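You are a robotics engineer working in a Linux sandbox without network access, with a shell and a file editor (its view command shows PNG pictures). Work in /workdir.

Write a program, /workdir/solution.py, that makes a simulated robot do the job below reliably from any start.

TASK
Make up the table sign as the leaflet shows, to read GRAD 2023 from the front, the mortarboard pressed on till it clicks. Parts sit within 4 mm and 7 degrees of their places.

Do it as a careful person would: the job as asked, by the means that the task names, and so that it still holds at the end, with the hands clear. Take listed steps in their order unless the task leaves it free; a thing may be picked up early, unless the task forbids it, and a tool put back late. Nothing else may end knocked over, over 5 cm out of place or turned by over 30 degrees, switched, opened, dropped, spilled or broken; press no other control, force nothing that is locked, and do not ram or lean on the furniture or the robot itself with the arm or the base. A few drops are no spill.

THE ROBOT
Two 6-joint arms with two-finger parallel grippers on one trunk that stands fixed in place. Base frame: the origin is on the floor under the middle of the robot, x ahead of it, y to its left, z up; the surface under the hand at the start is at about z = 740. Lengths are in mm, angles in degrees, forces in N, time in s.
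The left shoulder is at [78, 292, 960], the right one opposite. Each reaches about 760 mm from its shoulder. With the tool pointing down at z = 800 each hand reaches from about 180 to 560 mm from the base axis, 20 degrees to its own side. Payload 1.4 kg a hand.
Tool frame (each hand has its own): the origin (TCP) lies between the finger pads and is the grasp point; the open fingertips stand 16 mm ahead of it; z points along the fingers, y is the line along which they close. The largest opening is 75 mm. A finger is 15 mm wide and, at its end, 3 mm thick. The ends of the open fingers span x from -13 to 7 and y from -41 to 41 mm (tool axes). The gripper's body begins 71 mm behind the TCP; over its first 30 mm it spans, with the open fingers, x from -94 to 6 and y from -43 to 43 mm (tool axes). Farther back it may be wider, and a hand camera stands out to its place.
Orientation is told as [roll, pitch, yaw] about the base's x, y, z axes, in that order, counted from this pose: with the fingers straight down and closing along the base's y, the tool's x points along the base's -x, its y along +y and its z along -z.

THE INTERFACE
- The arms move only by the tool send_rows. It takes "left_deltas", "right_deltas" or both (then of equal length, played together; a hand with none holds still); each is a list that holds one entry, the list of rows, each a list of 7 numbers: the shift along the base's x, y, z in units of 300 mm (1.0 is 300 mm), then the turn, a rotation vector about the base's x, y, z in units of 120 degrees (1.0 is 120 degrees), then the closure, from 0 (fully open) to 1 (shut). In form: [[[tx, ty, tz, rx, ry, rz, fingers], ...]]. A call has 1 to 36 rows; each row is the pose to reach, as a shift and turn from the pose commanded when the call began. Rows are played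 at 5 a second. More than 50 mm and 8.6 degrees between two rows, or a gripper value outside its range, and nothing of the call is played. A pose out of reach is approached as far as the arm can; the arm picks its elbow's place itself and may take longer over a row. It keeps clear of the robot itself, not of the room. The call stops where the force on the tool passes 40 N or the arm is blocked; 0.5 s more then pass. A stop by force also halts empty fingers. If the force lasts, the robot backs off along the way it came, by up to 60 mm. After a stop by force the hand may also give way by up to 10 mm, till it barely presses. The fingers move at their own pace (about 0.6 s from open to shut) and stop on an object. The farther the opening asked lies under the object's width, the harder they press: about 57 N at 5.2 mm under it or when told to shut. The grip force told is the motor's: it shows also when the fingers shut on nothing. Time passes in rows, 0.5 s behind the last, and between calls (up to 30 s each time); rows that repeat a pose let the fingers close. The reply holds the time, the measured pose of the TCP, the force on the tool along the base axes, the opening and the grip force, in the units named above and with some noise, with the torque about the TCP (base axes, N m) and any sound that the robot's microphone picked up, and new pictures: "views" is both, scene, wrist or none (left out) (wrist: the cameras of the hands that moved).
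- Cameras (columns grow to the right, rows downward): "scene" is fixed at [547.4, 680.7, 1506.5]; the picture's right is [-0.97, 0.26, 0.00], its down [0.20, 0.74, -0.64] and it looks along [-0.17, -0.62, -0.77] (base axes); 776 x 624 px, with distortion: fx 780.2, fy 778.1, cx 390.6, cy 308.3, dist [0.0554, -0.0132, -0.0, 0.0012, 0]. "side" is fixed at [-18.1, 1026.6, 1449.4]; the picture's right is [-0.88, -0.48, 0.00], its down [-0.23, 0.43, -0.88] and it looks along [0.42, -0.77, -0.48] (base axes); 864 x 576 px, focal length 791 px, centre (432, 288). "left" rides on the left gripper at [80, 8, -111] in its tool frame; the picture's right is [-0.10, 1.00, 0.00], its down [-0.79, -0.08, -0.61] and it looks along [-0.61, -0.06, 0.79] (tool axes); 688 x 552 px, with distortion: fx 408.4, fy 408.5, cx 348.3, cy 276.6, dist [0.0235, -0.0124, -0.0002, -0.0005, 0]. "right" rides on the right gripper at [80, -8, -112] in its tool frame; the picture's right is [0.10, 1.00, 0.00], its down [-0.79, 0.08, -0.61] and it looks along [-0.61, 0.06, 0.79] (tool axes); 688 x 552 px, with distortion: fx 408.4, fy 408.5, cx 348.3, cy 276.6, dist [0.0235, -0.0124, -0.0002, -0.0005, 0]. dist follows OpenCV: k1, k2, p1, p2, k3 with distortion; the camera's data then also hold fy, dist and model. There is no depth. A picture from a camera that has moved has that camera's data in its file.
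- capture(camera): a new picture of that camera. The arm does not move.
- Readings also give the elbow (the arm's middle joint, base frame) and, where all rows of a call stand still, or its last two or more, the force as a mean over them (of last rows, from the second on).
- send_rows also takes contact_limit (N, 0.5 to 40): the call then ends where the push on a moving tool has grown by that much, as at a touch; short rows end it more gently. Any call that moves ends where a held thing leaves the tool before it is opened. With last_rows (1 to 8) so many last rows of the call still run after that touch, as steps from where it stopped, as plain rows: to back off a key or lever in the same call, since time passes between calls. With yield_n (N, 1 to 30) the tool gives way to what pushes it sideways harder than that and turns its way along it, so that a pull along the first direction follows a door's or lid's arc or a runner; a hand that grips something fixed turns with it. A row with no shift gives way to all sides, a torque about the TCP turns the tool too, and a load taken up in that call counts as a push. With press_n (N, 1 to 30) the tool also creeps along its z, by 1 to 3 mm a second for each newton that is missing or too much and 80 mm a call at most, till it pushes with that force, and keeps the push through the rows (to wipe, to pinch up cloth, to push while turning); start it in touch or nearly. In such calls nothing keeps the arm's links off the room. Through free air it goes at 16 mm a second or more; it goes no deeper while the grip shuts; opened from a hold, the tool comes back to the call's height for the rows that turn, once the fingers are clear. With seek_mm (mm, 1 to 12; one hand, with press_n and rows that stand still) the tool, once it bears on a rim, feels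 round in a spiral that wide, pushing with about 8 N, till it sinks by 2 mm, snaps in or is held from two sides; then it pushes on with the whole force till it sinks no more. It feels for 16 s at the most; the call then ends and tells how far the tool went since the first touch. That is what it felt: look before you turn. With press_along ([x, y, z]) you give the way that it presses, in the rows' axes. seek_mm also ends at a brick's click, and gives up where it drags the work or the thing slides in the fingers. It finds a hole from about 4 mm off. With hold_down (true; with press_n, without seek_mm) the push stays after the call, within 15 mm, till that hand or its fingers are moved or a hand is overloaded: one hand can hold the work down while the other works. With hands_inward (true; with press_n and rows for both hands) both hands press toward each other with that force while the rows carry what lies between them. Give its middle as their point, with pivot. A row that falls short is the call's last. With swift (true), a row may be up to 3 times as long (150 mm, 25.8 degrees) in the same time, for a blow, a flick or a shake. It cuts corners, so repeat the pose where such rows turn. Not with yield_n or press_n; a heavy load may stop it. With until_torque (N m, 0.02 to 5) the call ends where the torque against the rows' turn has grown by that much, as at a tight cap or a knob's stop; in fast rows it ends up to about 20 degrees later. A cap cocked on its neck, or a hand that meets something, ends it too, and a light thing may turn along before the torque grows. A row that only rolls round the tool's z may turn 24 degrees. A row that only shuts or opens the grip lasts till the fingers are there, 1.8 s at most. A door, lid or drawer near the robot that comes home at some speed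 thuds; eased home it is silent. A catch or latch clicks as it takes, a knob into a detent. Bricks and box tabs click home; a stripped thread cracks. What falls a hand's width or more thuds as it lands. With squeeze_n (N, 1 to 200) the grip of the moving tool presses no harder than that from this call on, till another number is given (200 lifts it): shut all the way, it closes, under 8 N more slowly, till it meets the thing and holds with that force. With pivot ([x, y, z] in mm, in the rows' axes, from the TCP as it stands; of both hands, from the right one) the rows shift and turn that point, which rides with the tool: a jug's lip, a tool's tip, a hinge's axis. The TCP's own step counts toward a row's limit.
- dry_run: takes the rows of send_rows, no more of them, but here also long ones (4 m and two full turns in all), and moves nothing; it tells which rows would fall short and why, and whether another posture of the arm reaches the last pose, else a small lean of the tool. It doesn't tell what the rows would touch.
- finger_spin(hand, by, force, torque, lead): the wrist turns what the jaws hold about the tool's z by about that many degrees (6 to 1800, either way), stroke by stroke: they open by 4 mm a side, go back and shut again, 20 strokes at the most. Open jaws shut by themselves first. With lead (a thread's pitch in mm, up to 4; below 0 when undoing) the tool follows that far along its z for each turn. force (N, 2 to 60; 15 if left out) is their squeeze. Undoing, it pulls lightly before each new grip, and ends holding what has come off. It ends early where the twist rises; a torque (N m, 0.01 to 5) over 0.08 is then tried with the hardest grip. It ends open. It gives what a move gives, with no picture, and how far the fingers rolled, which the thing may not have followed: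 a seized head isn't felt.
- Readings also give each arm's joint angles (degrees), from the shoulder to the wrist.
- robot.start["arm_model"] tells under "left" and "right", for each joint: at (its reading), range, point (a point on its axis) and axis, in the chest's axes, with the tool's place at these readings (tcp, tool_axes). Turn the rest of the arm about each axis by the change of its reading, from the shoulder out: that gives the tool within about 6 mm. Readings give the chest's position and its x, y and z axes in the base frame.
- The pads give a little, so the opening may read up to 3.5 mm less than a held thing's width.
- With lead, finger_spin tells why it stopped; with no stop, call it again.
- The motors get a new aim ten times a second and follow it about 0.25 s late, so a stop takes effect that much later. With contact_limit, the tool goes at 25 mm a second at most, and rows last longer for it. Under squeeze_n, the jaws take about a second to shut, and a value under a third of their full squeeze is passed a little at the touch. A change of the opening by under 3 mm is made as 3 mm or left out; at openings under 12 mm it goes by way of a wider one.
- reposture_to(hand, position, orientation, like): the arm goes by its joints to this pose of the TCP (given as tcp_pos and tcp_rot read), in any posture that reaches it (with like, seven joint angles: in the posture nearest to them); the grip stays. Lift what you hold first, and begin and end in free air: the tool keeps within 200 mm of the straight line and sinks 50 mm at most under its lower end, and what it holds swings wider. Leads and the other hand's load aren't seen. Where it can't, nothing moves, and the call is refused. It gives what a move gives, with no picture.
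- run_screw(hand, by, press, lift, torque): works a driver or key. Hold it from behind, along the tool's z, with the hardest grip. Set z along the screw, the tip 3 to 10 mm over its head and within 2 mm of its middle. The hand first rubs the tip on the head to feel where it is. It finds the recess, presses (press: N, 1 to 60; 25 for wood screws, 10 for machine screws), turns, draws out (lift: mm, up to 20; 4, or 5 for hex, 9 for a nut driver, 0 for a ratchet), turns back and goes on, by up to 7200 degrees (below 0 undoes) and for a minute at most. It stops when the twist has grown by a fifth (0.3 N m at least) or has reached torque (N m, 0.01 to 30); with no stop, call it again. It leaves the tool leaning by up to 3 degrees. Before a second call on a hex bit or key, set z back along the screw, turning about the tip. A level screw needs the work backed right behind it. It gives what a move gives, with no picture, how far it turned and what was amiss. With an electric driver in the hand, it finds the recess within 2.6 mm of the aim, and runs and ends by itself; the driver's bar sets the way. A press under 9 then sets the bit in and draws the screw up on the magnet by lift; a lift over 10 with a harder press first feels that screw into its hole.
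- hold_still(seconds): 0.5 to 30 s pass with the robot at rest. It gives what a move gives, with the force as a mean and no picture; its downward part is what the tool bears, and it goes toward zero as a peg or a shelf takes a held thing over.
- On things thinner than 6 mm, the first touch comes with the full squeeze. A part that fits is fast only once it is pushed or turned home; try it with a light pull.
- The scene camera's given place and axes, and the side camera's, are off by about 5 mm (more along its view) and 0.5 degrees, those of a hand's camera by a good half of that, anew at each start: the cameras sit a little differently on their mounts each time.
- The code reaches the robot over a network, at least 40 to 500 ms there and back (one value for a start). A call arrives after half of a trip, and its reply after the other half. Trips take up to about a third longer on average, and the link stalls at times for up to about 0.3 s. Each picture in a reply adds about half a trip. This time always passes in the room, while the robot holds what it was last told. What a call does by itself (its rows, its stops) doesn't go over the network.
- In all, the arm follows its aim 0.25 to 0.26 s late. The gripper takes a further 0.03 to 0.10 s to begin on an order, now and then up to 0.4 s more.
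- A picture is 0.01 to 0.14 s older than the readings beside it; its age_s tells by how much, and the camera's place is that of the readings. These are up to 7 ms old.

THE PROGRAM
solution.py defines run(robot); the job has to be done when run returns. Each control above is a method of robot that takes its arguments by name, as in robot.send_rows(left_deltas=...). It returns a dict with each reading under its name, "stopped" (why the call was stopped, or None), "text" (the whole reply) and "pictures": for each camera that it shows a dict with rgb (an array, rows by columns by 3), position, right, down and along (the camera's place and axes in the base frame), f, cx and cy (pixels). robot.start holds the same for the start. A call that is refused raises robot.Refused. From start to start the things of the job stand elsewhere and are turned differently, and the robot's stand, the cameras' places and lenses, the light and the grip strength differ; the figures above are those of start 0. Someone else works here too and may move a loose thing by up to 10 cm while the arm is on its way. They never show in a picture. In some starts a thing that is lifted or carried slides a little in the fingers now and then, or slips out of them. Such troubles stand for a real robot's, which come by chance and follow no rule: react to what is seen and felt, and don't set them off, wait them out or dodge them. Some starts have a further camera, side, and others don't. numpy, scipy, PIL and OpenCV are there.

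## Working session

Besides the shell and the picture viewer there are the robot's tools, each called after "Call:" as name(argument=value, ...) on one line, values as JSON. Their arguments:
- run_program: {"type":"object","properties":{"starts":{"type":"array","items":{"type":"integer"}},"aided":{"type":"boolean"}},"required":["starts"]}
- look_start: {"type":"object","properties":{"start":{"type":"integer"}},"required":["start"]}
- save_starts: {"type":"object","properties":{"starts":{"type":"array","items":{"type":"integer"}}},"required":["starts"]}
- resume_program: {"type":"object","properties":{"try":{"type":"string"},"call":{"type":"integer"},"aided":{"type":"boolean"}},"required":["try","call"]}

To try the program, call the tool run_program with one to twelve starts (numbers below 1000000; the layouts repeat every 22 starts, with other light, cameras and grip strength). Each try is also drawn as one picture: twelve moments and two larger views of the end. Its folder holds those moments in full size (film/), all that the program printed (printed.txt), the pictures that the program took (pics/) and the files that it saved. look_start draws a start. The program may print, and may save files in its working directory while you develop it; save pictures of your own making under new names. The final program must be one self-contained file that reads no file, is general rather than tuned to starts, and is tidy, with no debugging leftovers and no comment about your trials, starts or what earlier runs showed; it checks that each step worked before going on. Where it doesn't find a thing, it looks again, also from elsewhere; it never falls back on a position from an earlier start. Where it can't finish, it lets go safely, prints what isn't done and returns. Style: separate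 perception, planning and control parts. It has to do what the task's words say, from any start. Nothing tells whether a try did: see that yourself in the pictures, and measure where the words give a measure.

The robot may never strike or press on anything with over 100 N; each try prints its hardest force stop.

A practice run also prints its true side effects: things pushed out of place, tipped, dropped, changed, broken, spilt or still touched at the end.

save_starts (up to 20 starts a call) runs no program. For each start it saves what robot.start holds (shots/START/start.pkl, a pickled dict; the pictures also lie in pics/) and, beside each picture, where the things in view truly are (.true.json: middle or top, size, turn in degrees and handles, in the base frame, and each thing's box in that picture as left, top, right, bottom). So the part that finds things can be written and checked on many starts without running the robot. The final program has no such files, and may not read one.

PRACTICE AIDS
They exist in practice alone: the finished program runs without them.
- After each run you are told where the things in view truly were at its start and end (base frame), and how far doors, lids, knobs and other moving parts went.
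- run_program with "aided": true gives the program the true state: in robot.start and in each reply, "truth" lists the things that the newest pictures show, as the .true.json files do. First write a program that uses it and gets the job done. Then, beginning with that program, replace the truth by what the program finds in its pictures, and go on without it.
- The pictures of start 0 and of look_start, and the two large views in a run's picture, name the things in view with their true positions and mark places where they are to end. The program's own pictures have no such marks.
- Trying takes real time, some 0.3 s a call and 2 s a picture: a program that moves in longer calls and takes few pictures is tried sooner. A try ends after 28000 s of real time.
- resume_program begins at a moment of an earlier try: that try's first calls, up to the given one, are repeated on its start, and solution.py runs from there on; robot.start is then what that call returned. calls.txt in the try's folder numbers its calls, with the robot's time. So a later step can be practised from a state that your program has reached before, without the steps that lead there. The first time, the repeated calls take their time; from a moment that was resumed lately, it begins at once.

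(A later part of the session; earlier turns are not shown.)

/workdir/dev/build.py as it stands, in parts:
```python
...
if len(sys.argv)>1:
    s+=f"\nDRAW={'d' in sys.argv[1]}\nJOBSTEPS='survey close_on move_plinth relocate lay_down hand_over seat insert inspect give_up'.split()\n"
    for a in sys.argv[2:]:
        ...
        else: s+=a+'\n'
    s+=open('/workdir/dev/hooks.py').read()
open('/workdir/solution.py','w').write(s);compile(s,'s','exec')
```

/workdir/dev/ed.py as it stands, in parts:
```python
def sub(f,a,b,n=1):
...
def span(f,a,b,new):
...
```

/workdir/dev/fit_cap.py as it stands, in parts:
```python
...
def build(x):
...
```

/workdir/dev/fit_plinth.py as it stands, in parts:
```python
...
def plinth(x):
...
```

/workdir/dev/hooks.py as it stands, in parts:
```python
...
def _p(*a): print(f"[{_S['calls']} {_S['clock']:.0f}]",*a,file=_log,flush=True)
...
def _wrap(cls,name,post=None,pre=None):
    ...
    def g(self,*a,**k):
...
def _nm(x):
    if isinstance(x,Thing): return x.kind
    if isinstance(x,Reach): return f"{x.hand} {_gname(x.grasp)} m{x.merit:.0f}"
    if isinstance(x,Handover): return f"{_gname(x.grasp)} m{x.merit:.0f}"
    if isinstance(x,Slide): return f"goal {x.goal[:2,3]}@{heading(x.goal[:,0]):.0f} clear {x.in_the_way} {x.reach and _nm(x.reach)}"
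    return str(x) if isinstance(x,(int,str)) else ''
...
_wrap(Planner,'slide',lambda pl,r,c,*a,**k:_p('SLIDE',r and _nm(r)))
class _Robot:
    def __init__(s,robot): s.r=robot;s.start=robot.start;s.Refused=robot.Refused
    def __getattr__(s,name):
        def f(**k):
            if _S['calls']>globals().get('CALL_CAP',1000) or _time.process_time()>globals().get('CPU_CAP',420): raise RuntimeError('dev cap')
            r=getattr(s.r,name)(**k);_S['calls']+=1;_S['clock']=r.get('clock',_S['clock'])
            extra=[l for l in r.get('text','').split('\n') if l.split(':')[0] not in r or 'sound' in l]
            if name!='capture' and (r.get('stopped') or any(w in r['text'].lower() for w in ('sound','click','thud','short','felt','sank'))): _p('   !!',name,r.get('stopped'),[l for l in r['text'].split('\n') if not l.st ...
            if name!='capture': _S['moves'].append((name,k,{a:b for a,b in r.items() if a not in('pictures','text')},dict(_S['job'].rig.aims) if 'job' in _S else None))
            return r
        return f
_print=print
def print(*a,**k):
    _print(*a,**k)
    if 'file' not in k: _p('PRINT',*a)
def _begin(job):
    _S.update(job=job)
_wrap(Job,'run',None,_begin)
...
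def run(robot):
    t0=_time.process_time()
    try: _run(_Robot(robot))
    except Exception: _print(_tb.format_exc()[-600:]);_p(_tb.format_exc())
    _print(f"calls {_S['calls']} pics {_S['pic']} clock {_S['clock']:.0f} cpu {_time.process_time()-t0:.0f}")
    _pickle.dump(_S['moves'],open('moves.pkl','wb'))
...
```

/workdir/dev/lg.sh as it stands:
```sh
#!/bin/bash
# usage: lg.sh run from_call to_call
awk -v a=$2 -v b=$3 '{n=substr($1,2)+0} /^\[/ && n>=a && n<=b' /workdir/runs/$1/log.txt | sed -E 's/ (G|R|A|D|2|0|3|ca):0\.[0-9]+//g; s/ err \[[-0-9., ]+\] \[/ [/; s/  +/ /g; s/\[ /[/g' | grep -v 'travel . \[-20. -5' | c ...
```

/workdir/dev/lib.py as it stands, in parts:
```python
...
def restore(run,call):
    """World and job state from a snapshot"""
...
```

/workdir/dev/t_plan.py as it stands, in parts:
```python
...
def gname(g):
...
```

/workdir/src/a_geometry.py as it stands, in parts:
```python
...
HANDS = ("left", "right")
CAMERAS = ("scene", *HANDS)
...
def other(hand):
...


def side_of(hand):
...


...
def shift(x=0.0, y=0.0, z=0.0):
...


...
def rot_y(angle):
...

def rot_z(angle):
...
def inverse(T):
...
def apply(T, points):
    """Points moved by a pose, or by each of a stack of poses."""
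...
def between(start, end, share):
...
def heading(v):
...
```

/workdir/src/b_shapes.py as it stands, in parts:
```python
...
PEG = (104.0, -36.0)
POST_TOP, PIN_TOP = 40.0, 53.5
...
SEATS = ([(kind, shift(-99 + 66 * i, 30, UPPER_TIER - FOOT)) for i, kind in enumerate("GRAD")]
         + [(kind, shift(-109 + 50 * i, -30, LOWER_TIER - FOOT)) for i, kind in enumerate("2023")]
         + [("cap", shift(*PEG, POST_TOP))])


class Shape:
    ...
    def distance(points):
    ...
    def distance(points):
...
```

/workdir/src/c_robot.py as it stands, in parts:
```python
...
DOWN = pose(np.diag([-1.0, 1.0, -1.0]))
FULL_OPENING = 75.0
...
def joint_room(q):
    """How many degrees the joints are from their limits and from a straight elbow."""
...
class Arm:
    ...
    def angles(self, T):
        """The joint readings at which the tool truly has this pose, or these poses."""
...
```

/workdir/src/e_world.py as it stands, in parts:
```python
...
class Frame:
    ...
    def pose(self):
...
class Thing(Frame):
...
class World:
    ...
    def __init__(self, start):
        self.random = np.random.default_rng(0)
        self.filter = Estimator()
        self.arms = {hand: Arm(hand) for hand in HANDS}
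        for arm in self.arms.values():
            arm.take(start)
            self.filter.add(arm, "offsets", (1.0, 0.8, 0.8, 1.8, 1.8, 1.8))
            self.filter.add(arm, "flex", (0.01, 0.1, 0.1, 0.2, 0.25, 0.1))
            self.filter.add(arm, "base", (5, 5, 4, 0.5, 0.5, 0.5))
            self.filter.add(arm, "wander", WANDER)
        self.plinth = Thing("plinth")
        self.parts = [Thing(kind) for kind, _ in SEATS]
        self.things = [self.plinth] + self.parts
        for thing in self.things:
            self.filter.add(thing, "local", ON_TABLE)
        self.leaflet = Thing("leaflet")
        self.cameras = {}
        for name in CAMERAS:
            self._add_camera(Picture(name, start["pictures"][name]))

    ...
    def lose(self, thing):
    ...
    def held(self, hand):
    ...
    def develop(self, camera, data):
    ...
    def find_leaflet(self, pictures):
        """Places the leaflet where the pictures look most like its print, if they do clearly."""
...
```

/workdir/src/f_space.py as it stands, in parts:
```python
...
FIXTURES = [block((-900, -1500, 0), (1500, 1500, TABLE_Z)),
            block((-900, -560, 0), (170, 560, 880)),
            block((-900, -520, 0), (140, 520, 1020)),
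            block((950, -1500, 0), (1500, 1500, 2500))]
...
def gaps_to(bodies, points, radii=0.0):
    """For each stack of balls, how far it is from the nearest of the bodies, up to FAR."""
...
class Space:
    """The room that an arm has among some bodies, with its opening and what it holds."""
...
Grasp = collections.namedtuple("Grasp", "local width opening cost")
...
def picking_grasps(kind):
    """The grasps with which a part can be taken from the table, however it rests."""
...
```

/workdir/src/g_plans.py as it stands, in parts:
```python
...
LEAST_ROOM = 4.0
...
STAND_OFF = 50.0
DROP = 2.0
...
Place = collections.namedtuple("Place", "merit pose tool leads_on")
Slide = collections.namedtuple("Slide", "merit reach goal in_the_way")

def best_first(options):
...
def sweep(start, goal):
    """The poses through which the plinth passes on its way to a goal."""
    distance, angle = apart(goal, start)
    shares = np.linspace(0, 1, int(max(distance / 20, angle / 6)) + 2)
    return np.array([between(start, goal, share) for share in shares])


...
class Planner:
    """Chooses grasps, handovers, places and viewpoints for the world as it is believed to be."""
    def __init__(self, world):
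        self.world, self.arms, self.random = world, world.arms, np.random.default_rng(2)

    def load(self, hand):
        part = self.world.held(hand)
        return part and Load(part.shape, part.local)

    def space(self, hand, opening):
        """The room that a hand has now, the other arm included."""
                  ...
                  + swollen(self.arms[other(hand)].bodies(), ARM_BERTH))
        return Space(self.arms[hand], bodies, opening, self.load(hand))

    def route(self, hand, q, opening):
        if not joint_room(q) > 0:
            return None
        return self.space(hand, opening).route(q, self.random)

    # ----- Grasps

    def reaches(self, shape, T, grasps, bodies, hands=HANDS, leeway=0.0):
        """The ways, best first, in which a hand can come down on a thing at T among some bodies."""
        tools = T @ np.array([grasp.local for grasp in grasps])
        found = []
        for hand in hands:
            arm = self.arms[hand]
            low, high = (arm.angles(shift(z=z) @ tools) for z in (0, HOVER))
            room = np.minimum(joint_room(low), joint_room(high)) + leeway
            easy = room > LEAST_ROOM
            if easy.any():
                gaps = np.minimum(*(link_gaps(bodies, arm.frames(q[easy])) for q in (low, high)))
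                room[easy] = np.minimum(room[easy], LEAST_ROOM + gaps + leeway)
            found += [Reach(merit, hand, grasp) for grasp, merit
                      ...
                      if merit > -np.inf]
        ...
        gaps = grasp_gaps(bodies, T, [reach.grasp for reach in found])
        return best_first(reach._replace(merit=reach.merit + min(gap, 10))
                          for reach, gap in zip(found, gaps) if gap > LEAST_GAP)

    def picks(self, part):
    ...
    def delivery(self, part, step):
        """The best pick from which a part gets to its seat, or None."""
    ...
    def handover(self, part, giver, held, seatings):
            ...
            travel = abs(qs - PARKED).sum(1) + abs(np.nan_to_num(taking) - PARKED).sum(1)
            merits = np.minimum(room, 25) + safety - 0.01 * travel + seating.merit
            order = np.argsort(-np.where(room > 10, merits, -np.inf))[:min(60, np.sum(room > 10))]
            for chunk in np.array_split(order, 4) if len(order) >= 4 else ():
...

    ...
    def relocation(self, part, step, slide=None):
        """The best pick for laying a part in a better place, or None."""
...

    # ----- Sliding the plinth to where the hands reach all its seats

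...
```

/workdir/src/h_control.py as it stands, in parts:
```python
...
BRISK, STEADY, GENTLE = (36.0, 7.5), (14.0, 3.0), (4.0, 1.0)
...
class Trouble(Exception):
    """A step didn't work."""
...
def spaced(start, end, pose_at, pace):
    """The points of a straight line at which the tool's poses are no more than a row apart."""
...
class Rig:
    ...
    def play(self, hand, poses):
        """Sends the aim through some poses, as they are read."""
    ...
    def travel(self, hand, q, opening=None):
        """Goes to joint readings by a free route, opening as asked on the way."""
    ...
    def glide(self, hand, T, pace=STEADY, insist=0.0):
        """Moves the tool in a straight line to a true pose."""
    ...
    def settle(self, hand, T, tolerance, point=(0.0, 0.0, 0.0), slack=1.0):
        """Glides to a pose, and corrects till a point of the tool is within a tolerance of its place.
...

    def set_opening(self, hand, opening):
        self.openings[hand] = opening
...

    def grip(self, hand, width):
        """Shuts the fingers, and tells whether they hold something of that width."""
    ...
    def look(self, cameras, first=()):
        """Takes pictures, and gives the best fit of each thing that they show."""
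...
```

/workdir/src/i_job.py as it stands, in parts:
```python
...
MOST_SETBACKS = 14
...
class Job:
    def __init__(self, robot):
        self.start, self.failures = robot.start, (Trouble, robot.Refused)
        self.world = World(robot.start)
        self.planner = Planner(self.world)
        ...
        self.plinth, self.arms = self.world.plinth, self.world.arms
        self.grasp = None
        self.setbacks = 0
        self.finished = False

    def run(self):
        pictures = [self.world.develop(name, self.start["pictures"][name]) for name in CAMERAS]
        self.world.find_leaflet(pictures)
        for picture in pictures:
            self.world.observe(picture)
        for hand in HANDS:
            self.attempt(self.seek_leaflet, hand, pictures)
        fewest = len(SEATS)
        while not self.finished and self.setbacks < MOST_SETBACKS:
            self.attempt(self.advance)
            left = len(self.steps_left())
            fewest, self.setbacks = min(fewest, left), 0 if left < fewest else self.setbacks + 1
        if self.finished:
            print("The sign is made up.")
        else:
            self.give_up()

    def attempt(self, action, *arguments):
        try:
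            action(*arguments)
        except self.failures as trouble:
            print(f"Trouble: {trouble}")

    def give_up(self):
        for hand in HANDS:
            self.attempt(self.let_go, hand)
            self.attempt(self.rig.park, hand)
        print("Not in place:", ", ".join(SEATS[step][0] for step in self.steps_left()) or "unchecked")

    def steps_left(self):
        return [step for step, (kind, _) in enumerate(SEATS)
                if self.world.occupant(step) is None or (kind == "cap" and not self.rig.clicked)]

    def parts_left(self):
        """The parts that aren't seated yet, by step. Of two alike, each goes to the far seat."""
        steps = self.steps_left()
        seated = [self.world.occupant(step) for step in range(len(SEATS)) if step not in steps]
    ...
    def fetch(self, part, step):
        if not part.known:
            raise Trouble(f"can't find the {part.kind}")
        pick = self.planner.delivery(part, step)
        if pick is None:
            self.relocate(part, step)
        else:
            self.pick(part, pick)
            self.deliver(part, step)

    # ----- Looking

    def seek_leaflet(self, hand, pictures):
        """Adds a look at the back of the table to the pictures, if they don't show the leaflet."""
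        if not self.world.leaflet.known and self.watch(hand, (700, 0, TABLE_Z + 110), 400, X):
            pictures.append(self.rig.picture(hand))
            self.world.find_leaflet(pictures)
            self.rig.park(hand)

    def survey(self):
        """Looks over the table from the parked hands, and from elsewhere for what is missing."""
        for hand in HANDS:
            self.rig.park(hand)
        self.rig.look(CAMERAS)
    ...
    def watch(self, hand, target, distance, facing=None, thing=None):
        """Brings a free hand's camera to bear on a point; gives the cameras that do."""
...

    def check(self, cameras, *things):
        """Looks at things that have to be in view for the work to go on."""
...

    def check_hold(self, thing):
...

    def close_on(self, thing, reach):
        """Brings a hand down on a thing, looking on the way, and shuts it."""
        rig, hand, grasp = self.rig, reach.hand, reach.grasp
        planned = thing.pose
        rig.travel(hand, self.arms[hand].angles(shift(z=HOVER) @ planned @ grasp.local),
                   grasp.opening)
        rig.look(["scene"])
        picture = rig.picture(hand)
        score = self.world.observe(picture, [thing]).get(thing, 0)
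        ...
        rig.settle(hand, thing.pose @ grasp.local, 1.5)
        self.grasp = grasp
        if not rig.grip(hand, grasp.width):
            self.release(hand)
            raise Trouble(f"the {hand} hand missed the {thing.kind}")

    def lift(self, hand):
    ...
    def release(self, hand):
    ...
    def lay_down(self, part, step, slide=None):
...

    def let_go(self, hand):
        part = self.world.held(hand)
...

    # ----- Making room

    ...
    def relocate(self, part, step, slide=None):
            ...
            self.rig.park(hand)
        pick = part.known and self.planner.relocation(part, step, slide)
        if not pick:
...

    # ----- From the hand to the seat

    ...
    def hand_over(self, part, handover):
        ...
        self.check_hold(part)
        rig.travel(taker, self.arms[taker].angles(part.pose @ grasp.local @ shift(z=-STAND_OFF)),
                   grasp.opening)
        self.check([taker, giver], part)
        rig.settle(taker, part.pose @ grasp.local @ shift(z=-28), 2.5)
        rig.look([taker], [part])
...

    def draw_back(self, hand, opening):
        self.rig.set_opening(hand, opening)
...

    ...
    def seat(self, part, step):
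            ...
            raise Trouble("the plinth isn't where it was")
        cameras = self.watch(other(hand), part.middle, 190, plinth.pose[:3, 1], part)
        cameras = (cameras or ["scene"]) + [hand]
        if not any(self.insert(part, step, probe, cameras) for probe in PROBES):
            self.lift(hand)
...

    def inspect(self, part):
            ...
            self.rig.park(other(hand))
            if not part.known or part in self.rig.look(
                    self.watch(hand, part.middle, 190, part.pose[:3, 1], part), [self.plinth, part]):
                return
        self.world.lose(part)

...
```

```bash
cd /workdir; cat > /tmp/e4.py <<'E'
exec(open('/workdir/dev/ed.py').read())
# ---- touches
s=open('/workdir/src/f_space.py').read()
s+='''

def touches(shape, T):
    """The poses, as grasps, in which shut fingertips hover over the flat top of a thing at T."""
    points, normals = shape.surface
    tops = points[normals @ T[2, :3] > 0.9]
    placed = apply(T, tops)
    merits = placed[:, 2] - shape.distance(tops - 6 * T[2, :3]) - 0.02 * placed[:, 0]
    over = inverse(T) @ shift(*placed[merits.argmax()] + 8 * Z) if len(tops) else None
    return [Grasp(over @ rot_z(yaw) @ rot_y(-lean) @ DOWN @ rot_z(roll) @ shift(z=-16), 0.0, 0.0,
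                  lean / 10)
            for yaw in range(-90, 91, 15) for lean in range(0, 61, 10) for roll in range(0, 360, 45)
            if over is not None]
'''
open('/workdir/src/f_space.py','w').write(s)
sub('src/g_plans.py','''Slide = collections''','''Pull = collections.namedtuple("Pull", "merit reach way")
Slide = collections''')
sub('src/g_plans.py','''    # ----- Sliding the plinth''','''    def pull(self, part):
        """The best way to draw a part that no hand can take into the open, or None."""
        bodies = self.world.bodies([part])
        found = []
        for reach in self.reaches(part.shape, part.pose, touches(part.shape, part.pose), bodies)[:5]:
            arm = self.arms[reach.hand]
            for length, angle in itertools.product((40, 70, 100), range(0, 360, 20)):
                way = apply(rot_z(angle), length * X)
                poses = sweep(part.pose, shift(*way) @ part.pose)
                gaps = gaps_to(bodies + FIXTURES[1:], apply(poses, part.shape.hull))
                qs = arm.angles(poses @ reach.grasp.local)
                if (gaps.min() > min(gaps[0] - 1, 10) and joint_room(qs).min() > LEAST_ROOM
                        and Space(arm, bodies, 0).gaps(qs).min() > 0):
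                    far = np.linalg.norm(poses[-1, :2, 3] - (400, 220 * side_of(reach.hand)))
                    found.append(Pull(reach.merit + 0.5 * min(gaps[-1], 40) - 0.15 * far, reach, way))
        return max(found, key=lambda pull: pull.merit, default=None)

    # ----- Sliding the plinth''')
sub('src/g_plans.py','"""The poses through which the plinth passes on its way to a goal."""','"""The poses through which a thing passes as it slides to a goal."""')
# ---- unrest
sub('src/g_plans.py','''np.random.default_rng(2)

''','''np.random.default_rng(2)
        # How much chance is mixed into the merits, so that what keeps failing is tried another way.
        self.unrest = 0.0

''')
sub('src/g_plans.py','''        return best_first(reach._replace(merit=reach.merit + min(gap, 10))
''','''        return best_first(reach._replace(merit=self.random.normal(reach.merit + min(gap, 10), self.unrest))
''')
sub('src/g_plans.py','''            merits = np.minimum(room, 25) + safety - 0.01 * travel + seating.merit
''','''            merits = self.random.normal(np.minimum(room, 25) + safety - 0.01 * travel + seating.merit,
                                        self.unrest)
''')
# ---- rig
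sub('src/h_control.py','''    def set_opening(self''','''    def stroke(self, hand, way, depth=20.0):
        """Bears down with the fingertips, draws them along, and eases off."""
        corners = [shift(*offset) @ self.aims[hand] for offset in (0 * Z, -depth * Z, way - depth * Z, way)]
        self.play(hand, [between(a, b, share) for a, b in zip(corners, corners[1:])
                         for share in spaced(0, 1, functools.partial(between, a, b), GENTLE) + [1]])

    def set_opening(self''')
# ---- job
span('src/i_job.py','        self.grasp = None\n','    def steps_left','''        self.grasp = None
        self.setbacks = 0
        self.finished = False

    def run(self):
        pictures = [self.world.develop(name, self.start["pictures"][name]) for name in CAMERAS]
        self.world.find_leaflet(pictures)
        for picture in pictures:
            self.attempt(self.world.observe, picture)
        for hand in HANDS:
            self.attempt(self.seek_leaflet, hand, pictures)
        fewest, troubles = len(SEATS), 0
        while not self.finished and self.setbacks < MOST_SETBACKS:
            troubles += not self.attempt(self.advance)
            self.setbacks += 1
            if len(self.steps_left()) < fewest:
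                fewest, troubles, self.setbacks = len(self.steps_left()), 0, 0
            self.planner.unrest = np.clip(2.0 * (troubles - 1), 0, 8)
        if self.finished:
            print("The sign is made up.")
        else:
            self.give_up()

    @staticmethod
    def attempt(action, *arguments):
        """Tells whether an action went through; whatever goes wrong, the job goes on from there."""
        try:
            action(*arguments)
        except Exception as trouble:
            print(f"{type(trouble).__name__}: {trouble}")
            return False
        return True

    def give_up(self):
        for hand in HANDS:
            part = self.world.held(hand)
            if part is not None and not self.attempt(self.lay_down, part, KINDS.index(part.kind)):
                self.attempt(self.let_go, part)
            self.attempt(self.rig.park, hand)
        print("Not in place:", ", ".join(KINDS[step] for step in self.steps_left()) or "unchecked")

''')
sub('src/i_job.py','        self.start, self.failures = robot.start, (Trouble, robot.Refused)\n','        self.start = robot.start\n')
span('src/i_job.py','    def let_go(self, hand):','    # ----- Making room','''    def let_go(self, part):
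        """Lowers a part straight down till it is just over what lies below, and opens the hand."""
        hand = part.parent.hand
        drop = self.planner.room_below(hand)
        self.rig.glide(hand, shift(z=-drop) @ self.arms[hand].pose)
        self.world.lose(part)
        self.release(hand)

''')
sub('src/g_plans.py','''    # ----- Grasps
''','''    def room_below(self, hand):
        """How far a hand can go straight down with what it holds."""
        arm, drops = self.arms[hand], np.arange(0, 400, 2.0)
        qs = arm.angles(np.array([shift(z=-drop) @ arm.pose for drop in drops]))
        free = joint_room(qs) > 0
        free[free] = self.space(hand, arm.opening).gaps(qs[free]) > DROP
        return drops[max(free.argmin() - 1, 0)]

    # ----- Grasps
''')
sub('src/b_shapes.py','''         + [("cap", shift(*PEG, POST_TOP))])
''','''         + [("cap", shift(*PEG, POST_TOP))])
KINDS = [kind for kind, _ in SEATS]
''')
sub('src/e_world.py','[Thing(kind) for kind, _ in SEATS]','[Thing(kind) for kind in KINDS]')
sub('src/i_job.py','for step, (kind, _) in enumerate(SEATS)','for step, kind in enumerate(KINDS)')
sub('src/i_job.py','SEATS[step][0]','KINDS[step]',0)
sub('src/g_plans.py','SEATS[step][0]','KINDS[step]',0)
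sub('src/i_job.py','''    def close_on(self, thing, reach):
        """Brings a hand down on a thing, looking on the way, and shuts it."""
''','''    def come_down(self, thing, reach):
        """Brings a hand down on a thing, looking on the way."""
''')
sub('src/i_job.py','''        self.grasp = grasp
        if not rig.grip(hand, grasp.width):
            self.release(hand)
            raise Trouble(f"the {hand} hand missed the {thing.kind}")
''','''
    def close_on(self, thing, reach):
        self.come_down(thing, reach)
        self.grasp = reach.grasp
        if not self.rig.grip(reach.hand, reach.grasp.width):
            self.release(reach.hand)
            raise Trouble(f"the {reach.hand} hand missed the {thing.kind}")
''')
span('src/i_job.py','        pick = part.known and self.planner.relocation','    # ----- From the hand to the seat','''        if not part.known:
            raise Trouble(f"can't find the {part.kind}")
        pick = self.planner.relocation(part, step, slide)
        if pick is None:
            self.pull(part)
            raise Trouble(f"the {part.kind} had to be drawn into the open")
        self.pick(part, pick)
        self.lay_down(part, step, slide)

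    def pull(self, part):
        pull = self.planner.pull(part)
        if pull is None:
            raise Trouble(f"found no way to move the {part.kind}")
        self.come_down(part, pull.reach)
        self.world.lose(part)
        part.handled = True
        self.rig.stroke(pull.reach.hand, pull.way)
        self.lift(pull.reach.hand)
        self.rig.set_opening(pull.reach.hand, FULL_OPENING)
        self.rig.look([pull.reach.hand])

''')
span('src/i_job.py','        rig.travel(taker, self.arms[taker].angles(part.pose @ grasp.local @ shift(z=-STAND_OFF)),','        rig.settle(taker, part.pose @ grasp.local @ shift(z=-28)','''        self.stand_off(taker, part, grasp)
        if part in rig.look([taker], [part]):
            rig.look([giver], [part])
            self.check_hold(part)
        else:
            self.check(self.watch_face(taker, part) + [giver], part)
            self.stand_off(taker, part, grasp)
''')
sub('src/i_job.py','''    def draw_back(self''','''    def stand_off(self, hand, part, grasp):
        q = self.arms[hand].angles(part.pose @ grasp.local @ shift(z=-STAND_OFF))
        self.rig.travel(hand, q, grasp.opening)

    def draw_back(self''')
sub('src/i_job.py','''    def check(self, cameras''','''    def watch_face(self, hand, part):
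        return self.watch(hand, part.middle, 190, part.pose[:3, 1], part)

    def check(self, cameras''')
sub('src/i_job.py','''        cameras = self.watch(other(hand), part.middle, 190, plinth.pose[:3, 1], part)
        cameras = (cameras or ["scene"]) + [hand]
''','''        cameras = (self.watch_face(other(hand), part) or ["scene"]) + [hand]
''')
sub('src/i_job.py','''            if not part.known or part in self.rig.look(
                    self.watch(hand, part.middle, 190, part.pose[:3, 1], part), [self.plinth, part]):
''','''            if not part.known or part in self.rig.look(self.watch_face(hand, part), [self.plinth, part]):
''')
sub('dev/hooks.py',"raise RuntimeError('dev cap')","raise KeyboardInterrupt('dev cap')")
sub('dev/hooks.py',"    except Exception: _print(_tb","    except BaseException: _print(_tb")
sub('dev/hooks.py',"    if 'file' not in k: _p('PRINT',*a)","    if 'file' not in k: _p('PRINT',*a)\n    import sys\n    if sys.exc_info()[0] not in (None,Trouble): _p(_tb.format_exc())")
sub('dev/hooks.py',"    if isinstance(x,Slide)","    if isinstance(x,Pull): return f'{x.way} {_nm(x.reach)}'\n    if isinstance(x,Slide)")
sub('dev/hooks.py',"class _Robot:","_wrap(Planner,'pull',lambda pl,r,c,*a,**k:_p('PULLPLAN',r and _nm(r)))\n_wrap(World,'find_leaflet',lambda w,r,c,*a:_p('leaflet',w.leaflet.known and (w.leaflet.pose[:2,3],heading(w.leaflet.pose[:,0]))))\nclass _Robot:")
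sub('dev/build.py','survey close_on','survey come_down watch_face')
E
python3 /tmp/e4.py; cat > dev/t_47.py <<'E'
exec(open('/workdir/dev/t_plan.py').read().split("if __name__")[0])
R='016_start47';w=restore(R,417);pl=Planner(w)
p=[t for t in w.parts if t.kind=='3'][0];print(p.middle,p.pose[:3,:3],w.leaflet.pose[:3,3])
t0=time.time();r=pl.reaches(p.shape,p.pose,touches(p.shape,p.pose),w.bodies([p]));print(len(r),[(x.hand,round(x.merit)) for x in r[:5]],time.time()-t0)
u=pl.pull(p);print(u.merit,u.way,p.pose@u.reach.grasp.local,w.arms[u.reach.hand].angles(p.pose@u.reach.grasp.local),time.time()-t0)
E
python3 dev/t_47.py; ls runs/016_start47/s04*; (python3 dev/t_plan.py $(seq 0 10) > /tmp/a.txt &  python3 dev/t_plan.py $(seq 11 21) > /tmp/b.txt; wait); cat /tmp/a.txt /tmp/b.txt
```

```text
[571.98 229.97 748.04] [[-1.   -0.    0.06]
 [ 0.06 -0.    1.  ]
 [-0.    1.    0.  ]] [ 740.   -193.78  740.  ]
285 [('left', 29), ('left', 29), ('left', 28), ('left', 28), ('left', 28)] 0.150801420211792
37.96253138231607 [-100.    0.    0.] [[  0.    -0.98   0.17 556.18]
 [ -1.    -0.     0.   204.87]
 [  0.    -0.17  -0.98 779.77]
 [  0.     0.     0.     1.  ]] [ 6.37 55.02 71.71 46.54 90.42 94.85] 1.7273426055908203
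runs/016_start47/s0401.pkl
runs/016_start47/s0410.pkl
runs/016_start47/s0411.pkl
runs/016_start47/s0417.pkl
runs/016_start47/s0421.pkl
runs/016_start47/s0425.pkl
runs/016_start47/s0429.pkl
runs/016_start47/s0433.pkl
runs/016_start47/s0437.pkl
runs/016_start47/s0441.pkl
runs/016_start47/s0445.pkl
runs/016_start47/s0449.pkl
runs/016_start47/s0452.pkl
runs/016_start47/s0457.pkl
runs/016_start47/s0460.pkl
runs/016_start47/s0465.pkl
runs/016_start47/s0469.pkl
0 [482.  68.] -13 -> [350.  40.] 47 l  G:r106 R:l105 A:r114 D:l85 2:r107 0:l94 2:l91 3:r107 [cap>250,210] cap:l58 11.5s
1 [450.  -1.] 180 -> [330. 100.] 120 l  G:r104 R:l101 A:r94 D:l74 2:r90 0:l99 2:l85 3:r98 [cap>280,-150] cap:l53 13.8s
2 [516.  48.] -89 -> [330.  20.] -69 l  [2>329,239] [cap>250,-150] G:r114 R:l106 A:r108 D:l108 2:r106 0:l107 2:l104 3:r107 cap:l48 9.6s
3 [ 525. -116.] -172 -> [350. -20.] 128 r  [2>409,95] G:r97 R:r95 A:r104 D:l105 2:r86 0:l107 2:l106 3:r94 [cap>460,90] cap:l61 14.9s
4 [372. -19.] -152 -> [370.   0.] -172 l  G:r97 R:l106 A:r101 D:l108 2:r90 0:l96 2:l103 3:r91 cap:r52 10.8s
5 [474.   8.] 170 -> [330.   0.] 110 l  [cap>280,-270] G:r90 R:l98 A:r102 D:l93 2:r78 0:l103 2:l96 3:r92 cap:r53 12.7s
6 [400. -64.] 9 G:r108 [R>475,259] R:l107 A:r100 D:l90 2:r98 0:l103 2:l101 3:r70 cap:r50 7.8s
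7 [ 440. -111.] 171 [G>295,79] G:l105 R:l106 A:r81 D:l113 [2>250,-2] 2:l91 0:l98 2:l104 3:r87 [cap>370,-300] cap:r61 5.1s
8 [647. -50.] -82 -> [330.  40.] -62 rB  [R>372,237] [2>310,298] [cap>250,-90] G:r112 R:l100 A:r112 D:l93 2:r106 0:l107 2:l104 3:r107 cap:r52 10.1s
9 [572. -80.] -93 -> [350.   0.] -73 rB  [cap>280,-360] G:r110 R:l103 A:r108 D:l109 2:r105 0:l107 2:l106 3:r104 cap:r52 9.0s
10 [449. -90.] 175 [G>295,79] G:l104 R:l101 A:r87 D:l106 [2>319,-215] 2:l75 0:l92 2:l101 3:r88 cap:r61 5.0s
11 [574.  11.] -104 -> [330.  40.] -64 r  [2>269,239] [cap>250,-90] G:r116 R:l101 A:r112 D:l96 2:r106 0:l107 2:l105 3:r107 cap:r52 10.7s
12 [511.   3.] 0 -> [350.   0.] 40 l  [2>280,118] G:r109 R:l107 A:r107 D:l101 2:r107 0:l96 2:l103 3:r107 [cap>370,180 DEAD] [cap>370,210] cap:l56 21.4s
13 [590. -83.] 93 -> [370. 100.] 133 rB  [R>340,-76] [2>271,-25] [cap>250,-210] G:r95 R:r110 A:r90 D:l86 2:r85 [0>329,-59] 0:r102 2:r103 3:r103 cap:l45 16.2s
14 [463. -34.] -171 -> [370. -20.] 129 r  G:r97 R:l95 A:r104 D:l107 2:r71 0:l108 2:l104 3:r96 [cap>340,-300] cap:r56 12.3s
15 [573. -66.] -79 -> [330.  60.] -59 rB  [R>325,259] [0>261,-29] [2>359,-209] G:r112 R:l92 A:r107 D:l91 2:r106 0:l106 2:r106 3:r106 cap:l52 13.2s
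16 [507. -79.] 93 -> [330. -60.] 113 r  [cap>280,-330] G:r97 R:l115 A:r104 D:l99 2:r77 0:l109 2:l106 3:r95 cap:r58 11.7s
17 [515.  66.] -179 -> [370.   0.] 141 l  [cap>250,-90] G:r97 R:l105 A:r95 D:l96 2:r76 0:l100 2:l105 3:r87 cap:l61 12.4s
18 [602. -90.] -87 -> [350. 100.] -47 rB  [R>280,-166] [2>301,-55] G:r109 R:r113 A:r110 [D>482,-68] D:r110 2:r107 0:l97 2:r106 3:r106 cap:l49 10.6s
19 [590. -41.] 116 -> [330. -20.] 96 l  [2>261,179] [cap>280,-330] G:r100 R:l99 A:r103 D:l93 2:r75 0:l96 2:l101 3:r94 cap:r53 13.2s
20 [461.  -9.] 150 -> [330.  40.] 110 l  G:r101 R:l97 A:r101 D:l84 2:r82 0:l96 2:l92 3:r89 [cap>280,-180] cap:l50 14.6s
21 [ 582. -107.] -65 -> [370. 100.] -45 rB  [R>415,-169] [0>250,2] [2>261,-119] G:r116 R:r114 A:r110 [D>372,-147] D:r110 2:r106 0:r106 2:r107 3:r107 cap:r52 18.8s
```

```bash
cd /workdir; cat > dev/t_47.py <<'E'
exec(open('/workdir/dev/t_plan.py').read().split("if __name__")[0])
R='016_start47'
for c in (417,421,469):
    w=restore(R,c);pl=Planner(w)
    p=[t for t in w.parts if t.kind=='3'][0];print(p.middle,heading(p.pose[:,2]),w.plinth.middle,heading(w.plinth.pose[:,0]))
    print([(x.hand,gname(x.grasp),round(x.merit)) for x in pl.picks(p)[:5]])
    qs=w.arms['left'].angles(p.pose@np.array([g.local for g in picking_grasps('3')]));r=joint_room(qs);i=np.argsort(-r)[:3];print(qs[i],r[i])
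    print(pl.delivery(p,7) is not None,pl.relocation(p,7) is not None)
E
python3 dev/t_47.py; dev/lg.sh 016_start47 400 422
```

```text
[571.98 229.97 748.04] 86.62251338950884 [373.76 -27.81 779.3 ] 127.1580152219455
[]
[[ 30.28  87.13  80.84 -74.12 156.35 -90.26]
 [  5.12  74.72  36.4   71.1   59.25 -89.43]
 [  5.12  74.72  36.4   71.1   59.25 -89.43]] [6.65 5.7  5.7 ]
False False
[572.02 229.88 748.09] 86.51757684478142 [373.77 -27.82 779.29] 127.15464006731685
[]
[[ 30.28  87.15  80.89 -74.3  156.25 -90.38]
 [  5.14  74.75  36.32  71.19  59.29 -89.52]
 [  5.14  74.75  36.32  71.19  59.29 -89.52]] [6.75 5.66 5.66]
False False
[572.34 228.93 748.31] 86.92935330933454 [373.87 -27.92 779.23] 127.10768495162205
[]
[[ 30.33  87.24  80.15 -73.73 156.64 -90.56]
 [  5.21  74.54  36.4   70.9   59.29 -89.01]
 [  5.21  74.54  36.4   70.9   59.29 -89.01]] [6.36 5.7  5.7 ]
False False
[400 727] pic 173 left 0.0s
[401 727] pic 174 right pl:0.82 0.1s
[401 727] CLOSE_ON 3 right x[0, -5, 8]z[0.0, 0.87, 0.5]c-1o58 m93
[402 734] travel r [-16. 35. 99. 15. 79. -18.] [517. -409.8 814.7]
[403 734] pic 175 scene 0.1s
[404 734] pic 176 right 3*:0.81 3[549. -407. 748.]@-87 0.0s
[404 734] confirm 3 True
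[405 737] glide r 35.4 err [1.2 0.9 1.4 0.1 -0.5 0. ] F [0.2 -0.3 1.1] w 57.9
[406 737] pic 177 right 3*:0.82 3[549. -407. 748.]@-87 0.0s
[407 739] glide r 21.6 err [-0.8 0.7 -1.2 0. 0.1 -0. ] F [0. 0.5 2.1] w 57.9
[408 741] grip r 36.0 35.2 True moved [-0.2 0.2 -0.4 0. -0.1 -0. ]
[409 743] glide r 55.0 err [-1.1 0. -2.5 0.1 0.4 -0. ] F [0.1 0.5 -2. ] w 35.2
[410 743] pic 178 right 3*:0.70 3held[-0.9 -0.1 1.2 -0. 0.1 0.1] 0.1s
[410 743] HAND_OVER 3 y[-4, 0, 48]z[-0.5, -0.0, -0.87]c-1o30 m41
[411 749] !! send_rows stopped in row 26 (right hand): the held thing left the tool; the commanded pose is now the measured one ['heard: thud', 'stopped in row 26 (right 
[411 749] PRINT Trouble: the 3 slipped from the right hand
[411 749] SURVEY
[414 757] pic 179 scene pl:0.86 ('NEW', ['3']) 0.6s
[415 757] pic 180 side pl:0.82 0.1s
[416 757] pic 181 left 0.0s
[417 757] pic 182 right pl:0.81 0.1s
[417 757] RELOCATE 3 7
[417 757] PRINT Trouble: found no way to move the 3
[417 757] SURVEY
[418 757] pic 183 scene pl:0.84 0.1s
[419 757] pic 184 side pl:0.81 0.1s
[420 757] pic 185 left 0.0s
[421 757] pic 186 right pl:0.84 0.1s
[421 757] RELOCATE 3 7
[421 757] PRINT Trouble: found no way to move the 3
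[421 757] SURVEY
[422 757] pic 187 scene pl:0.82 0.1s
```

```bash
cd /workdir; python3 dev/build.py d snap=016_start47:417; grep -n "^41[5-8] " runs/016_start47/calls.txt | cut -c1-120
```

```text
415:415 757.9 s capture
416:416 758.3 s capture
417:417 758.6 s capture
418:418 759.1 s capture
```

Call:
resume_program(try="016_start47", call=417)

```text
start 47: the program ran to its end; ended at 1005 s after 145 calls; force stops 0; side effects: none; picture: runs/021_start47/film.png
truly, at the start (base frame, mm): sign plinth middle [525.0, -116.0, 779.0], turned -172.0 degrees; g-shaped letter middle [551.0, -508.0, 748.0], turned -66.0 degrees; r-shaped letter middle [659.0, 42.0, 748.0], turned -65.0 degrees; a-shaped letter middle [487.0, -261.0, 748.0], turned -109.0 degrees; d-shaped letter middle [628.0, 180.0, 748.0], turned -76.0 degrees; two-shaped numeral middle [405.0, -352.0, 748.0], turned -134.0 degrees; zero-shaped numeral middle [555.0, 93.0, 748.0], turned -82.0 degrees; two-shaped numeral middle [406.0, 70.0, 748.0], turned -70.0 degrees; three-shaped numeral middle [546.0, -409.0, 748.0], turned -87.0 degrees; mortarboard middle [289.0, -209.0, 751.0], turned -69.0 degrees
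truly, at the end (base frame, mm): sign plinth middle [371.0, -30.0, 779.0], turned 127.0 degrees; g-shaped letter middle [406.0, -127.0, 846.0], turned 127.0 degrees; r-shaped letter middle [367.0, -75.0, 846.0], turned 127.0 degrees; a-shaped letter middle [327.0, -22.0, 846.0], turned 127.0 degrees; d-shaped letter middle [287.0, 30.0, 846.0], turned 127.0 degrees; two-shaped numeral middle [400.0, -20.0, 781.0], turned 127.0 degrees; zero-shaped numeral middle [430.0, -60.0, 781.0], turned 127.0 degrees; two-shaped numeral middle [460.0, -99.0, 781.0], turned 127.0 degrees; three-shaped numeral middle [370.0, 20.0, 781.0], turned 127.0 degrees; mortarboard middle [338.0, 76.0, 791.0], turned 128.0 degrees
Trouble: the 3 had to be drawn into the open
Trouble: the left hand is held up
The sign is made up.
calls 562 pics 241 clock 1004 cpu 17
```

```bash
cd /workdir; dev/lg.sh 021_start47 417 500 190; ls runs/021_start47 | head -30
```

```text
[421 0] pic 183 scene pl:0.82 0.3s
[421 0] pic 184 left 0.0s
[421 0] pic 185 right pl:0.83 0.1s
[421 0] SURVEY
[422 0] pic 186 scene pl:0.83 0.1s
[423 0] pic 187 left 0.0s
[424 0] pic 188 right pl:0.85 0.1s
[424 0] RELOCATE 3 7
[424 0] PULLPLAN [-100. 0. 0.] left x[13, 23, 8]z[-0.17, -0.98, 0.01]c-1o0 m29
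[424 0] COME_DOWN 3 left x[13, 23, 8]z[-0.17, -0.98, 0.01]c-1o0 m29
[425 767] travel l [6. 50. 67. 56. 90. 95.] [557.9 208.3 834.7]
[426 767] pic 189 scene pl:0.81 0.1s
[427 767] pic 190 left 3*:0.76 3[572.1 229.7 748.1]@176 0.0s
[427 767] confirm 3 True
[428 770] glide l 35.1 err [2.6 0.1 0.2 0.1 -0.3 0.2] F [-0.5 -0.3 0.4] w 0.0
[429 770] pic 191 left 3*:0.77 3[572.1 229.7 748.1]@176 0.0s
[430 772] glide l 2.9 err [3.1 -0.4 -0.9 -0.1 -0.5 0.2] F [2.5 -0.7 0. ] w 0.0
[431 774] glide l 3.2 err [-2.7 0.1 -2.6 0.1 0.7 -0.3] F [3.3 -0.3 -0.1] w 0.0
[432 775] glide l 3.8 err [-0.2 0.4 -0.6 0.2 -0. 0.3] F [2.5 0.4 -0.3] w 0.0
[433 777] glide l 19.4 err [-0.2 0.3 -1.6 0.2 0.5 0.2] F [-1.7 0.3 0.7] w 0.0
[436 788] glide l 55.0 err [-0.9 0.9 -1.4 0.4 0.4 -0.1] F [-0.8 0.3 -1.9] w 0.0
[438 790] pic 192 left ('NEW', ['3']) 0.5s
[438 790] PRINT Trouble: the 3 had to be drawn into the open
[438 790] SURVEY
[440 795] pic 193 scene pl:0.82 0.1s
[441 795] pic 194 left 0.0s
[442 795] pic 195 right pl:0.82 0.1s
[442 795] COME_DOWN 3 left x[0, 4, 8]z[-0.0, -0.94, 0.34]c+1o58 m108
[443 802] travel l [25. 56. 66. 68. 108. -70.] [484.8 200.2 814.8]
[444 802] pic 196 scene pl:0.83 0.1s
[445 802] pic 197 left 3*:0.74 3[484.3 227.4 748. ]@175 0.0s
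[445 802] confirm 3 True
[446 805] glide l 33.8 err [1.8 0.5 0.4 0. -0.1 -0.2] F [-1. 0.8 1.1] w 57.6
[447 805] pic 198 left 3*:0.79 3[484.3 227.4 748. ]@175 0.0s
[448 807] glide l 20.3 err [0.3 -0.7 -0.6 -0.2 0.2 0. ] F [-1.3 0.5 0.6] w 57.6
[449 808] grip l 36.0 34.9 True moved [0.1 -0.3 -0.2 -0.1 -0.1 0.1]
[450 810] glide l 55.0 err [0.7 -1. -1.8 -0. 0.2 -0.2] F [2.8 -1. -1.3] w 34.9
[451 810] pic 199 left 3*:0.85 3held[0.2 0.1 -0.4 0.1 -0.3 -0.5] 0.1s
[451 810] HAND_OVER 3 y[0, 0, 47]z[-0.0, -0.0, -1.0]c+0o30 m53
[452 819] travel l [-29. 31. 135. 43. 42. 61.] [287.2 262.9 831.8]
[453 819] pic 200 left 3*:0.80 3held[0.3 0.2 -0.4 0.3 -0.2 -0.5] 0.0s
[454 825] travel r [47. 44. 93. -0. 43. 55.] [307.3 171. 876.6]
[455 825] pic 201 right 3*:0.86 3held[0.3 0.2 -0.4 0.5 -0.3 -0.4] 0.1s
[456 825] pic 202 left 3*:0.84 3held[0.3 0.2 -0.5 0.6 -0.3 -0.4] 0.0s
[457 827] glide r 23.2 err [-0.6 0.2 -1.1 -0. 0.1 -0.3] F [-2.7 -2.3 0.5] w 30.1
[458 827] pic 203 right 3*:0.78 3held[0.5 0.2 -0.6 0.7 -0.7 -0.3] 0.1s
[459 829] glide r 26.6 err [2. 3.3 0.8 0.2 -0.3 -0.2] F [-0.7 -1.4 0.2] w 30.1
[460 831] glide r 3.9 err [-0.5 0.6 -2.3 -0.2 -0.1 0.2] F [2.3 2.5 -1.9] w 30.1
[461 832] glide r 2.4 err [-0.6 0.4 -0.2 0.1 -0.2 0.1] F [2.2 2.9 -1.1] w 30.1
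[462 834] grip r 16.0 15.7 True moved [-0. -0.5 -0.2 -0.2 0.4 -0.5]
[464 838] glide l 50.0 err [1.5 -0.5 -1.5 0. 0.4 0.3] F [0.2 -0.7 -1. ] w 57.9
[465 838] pic 204 left 3*:0.87 3held[-0.1 0.1 0.3 0. -0.3 -0.1] 0.1s
[466 838] pic 205 right 3*:0.69 3held[-0. 0. 0.4 0.3 -0.4 -0.5] 0.0s
[466 838] SEAT 3 7
[468 851] travel r [51. 45. 71. 63. 88. -77.] [374.3 23.4 850.3]
[469 851] pic 206 right pl*:0.90 3*:0.68 3seat[1.3 -1.5 45.1 0.3 -0.3 -0.1] 0.1s
[469 851] WATCH_FACE left 3
[470 855] travel l [-14. 22. 103. 63. 39. -53.] [378.6 278.7 911.6]
[470 855] INSERT 3 7 
[471 855] pic 207 left pl*:0.72 3*:0.59 3seat[1.2 -1.4 44.7 0.3 0. -0.1] 0.2s
[472 855] pic 208 right pl*:0.90 3*:0.65 3seat[1.1 -1.4 44.7 0.5 0. -0.1] 0.1s
[473 858] glide r 23.8 err [-1.4 -1. -2.1 -0.2 0.3 0.1] F [0.4 -0.3 0.8] w 15.7
[474 859] glide r 2.7 err [-1.2 -0.9 -1.4 -0.2 0.3 0.1] F [-0.3 -0.8 -1.6] w 15.7
[475 859] pic 209 right pl*:0.97 3*:0.73 3seat[0.4 1.5 19.2 0.6 -0.2 0.2] 0.1s
[476 861] glide r 1.2 err [0.6 0.3 0.9 -0.2 -0.3 -0.3] F [2.3 1.6 -0.7] w 15.7
[477 863] glide r 13.4 err [-1. 0.7 0.2 0.3 0. 0.3] F [-0.2 -0.3 1.1] w 15.7
[478 865] glide r 7.3 err [-0.1 -0. 1.5 0. -0. 0. ] F [-2.1 -2.2 1.9] w 15.7
[480 869] glide r 55.0 err [-1.1 -2. -3.4 -0.3 0.1 -0.1] F [0.3 -0.5 -0.8] w 29.4
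[481 869] pic 210 left pl*:0.77 3*:0.71 3seat[0. 0.1 0.4 0.5 0.5 -0.3] 0.2s
[482 869] pic 211 right pl*:0.91 3*:0.90 3seat[-0. -0. 0.1 0.1 -0.1 -0.2] 0.1s
[482 869] SURVEY
[485 879] pic 212 scene pl:0.82 0.1s
[486 879] pic 213 left 0.0s
[487 879] pic 214 right pl:0.83 0.1s
[487 879] RELOCATE cap 8
[487 879] COME_DOWN cap left y[-12, 0, 17]z[0.5, -0.0, -0.87]c-1o75 m192
[488 888] travel l [64. 50. 71. 31. 86. -5.] [291.5 -188.4 820. ]
[489 888] pic 215 scene pl:0.78 0.1s
[490 888] pic 216 left ca*:0.92 cap[293.4 -205.5 752.1]@-69 0.0s
[491 890] glide l 33.9 err [-0.2 0.3 -2.3 -0.2 0.3 0. ] F [-1.9 1.3 0.9] w 74.9
[492 890] pic 217 left ca*:0.90 cap[293.4 -205.5 752.1]@-69 0.0s
[493 892] glide l 3.1 err [0.3 1.1 -2.7 0.2 0.3 -0.1] F [0.9 0.4 -1. ] w 74.9
[494 894] glide l 2.9 err [0.1 0.4 -0.4 0. 0.2 -0.1] F [0.5 -0.2 -2.1] w 74.9
[495 896] glide l 19.6 err [1.8 -0.7 0.8 -0.2 -0.4 0.2] F [-0.5 1.1 1.6] w 74.9
[496 897] glide l 2.1 err [-0.6 0. -1.5 0. 0.3 -0.1] F [-1.3 2.4 0.9] w 74.9
[497 899] grip l 54.0 53.1 True moved [0.1 -0.8 0.3 -0.1 -0.1 -0.2]
[498 901] glide l 55.0 err [-1.5 1.2 -2.9 0.2 0.4 -0.1] F [-1.2 0.7 -1.9] w 53.1
[499 901] pic 218 left ca*:0.85 capheld[-0.8 0.2 0.8 -0.1 1.1 0. ] 0.1s
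[499 901] LAY_DOWN cap 8 
[500 907] travel l [25. 28. 112. 12. 91. 3.] [444.2 126. 817.2]
calls.txt
film
film.png
log.txt
moves.pkl
o183_scene.jpg
o184_left.jpg
o185_right.jpg
o186_scene.jpg
o187_left.jpg
o188_right.jpg
o189_scene.jpg
o190_left.jpg
o191_left.jpg
o192_left.jpg
o193_scene.jpg
o194_left.jpg
o195_right.jpg
o196_scene.jpg
o197_left.jpg
o198_left.jpg
o199_left.jpg
o200_left.jpg
o201_right.jpg
o202_left.jpg
o203_right.jpg
o204_left.jpg
o205_right.jpg
o206_right.jpg
o207_left.jpg
```

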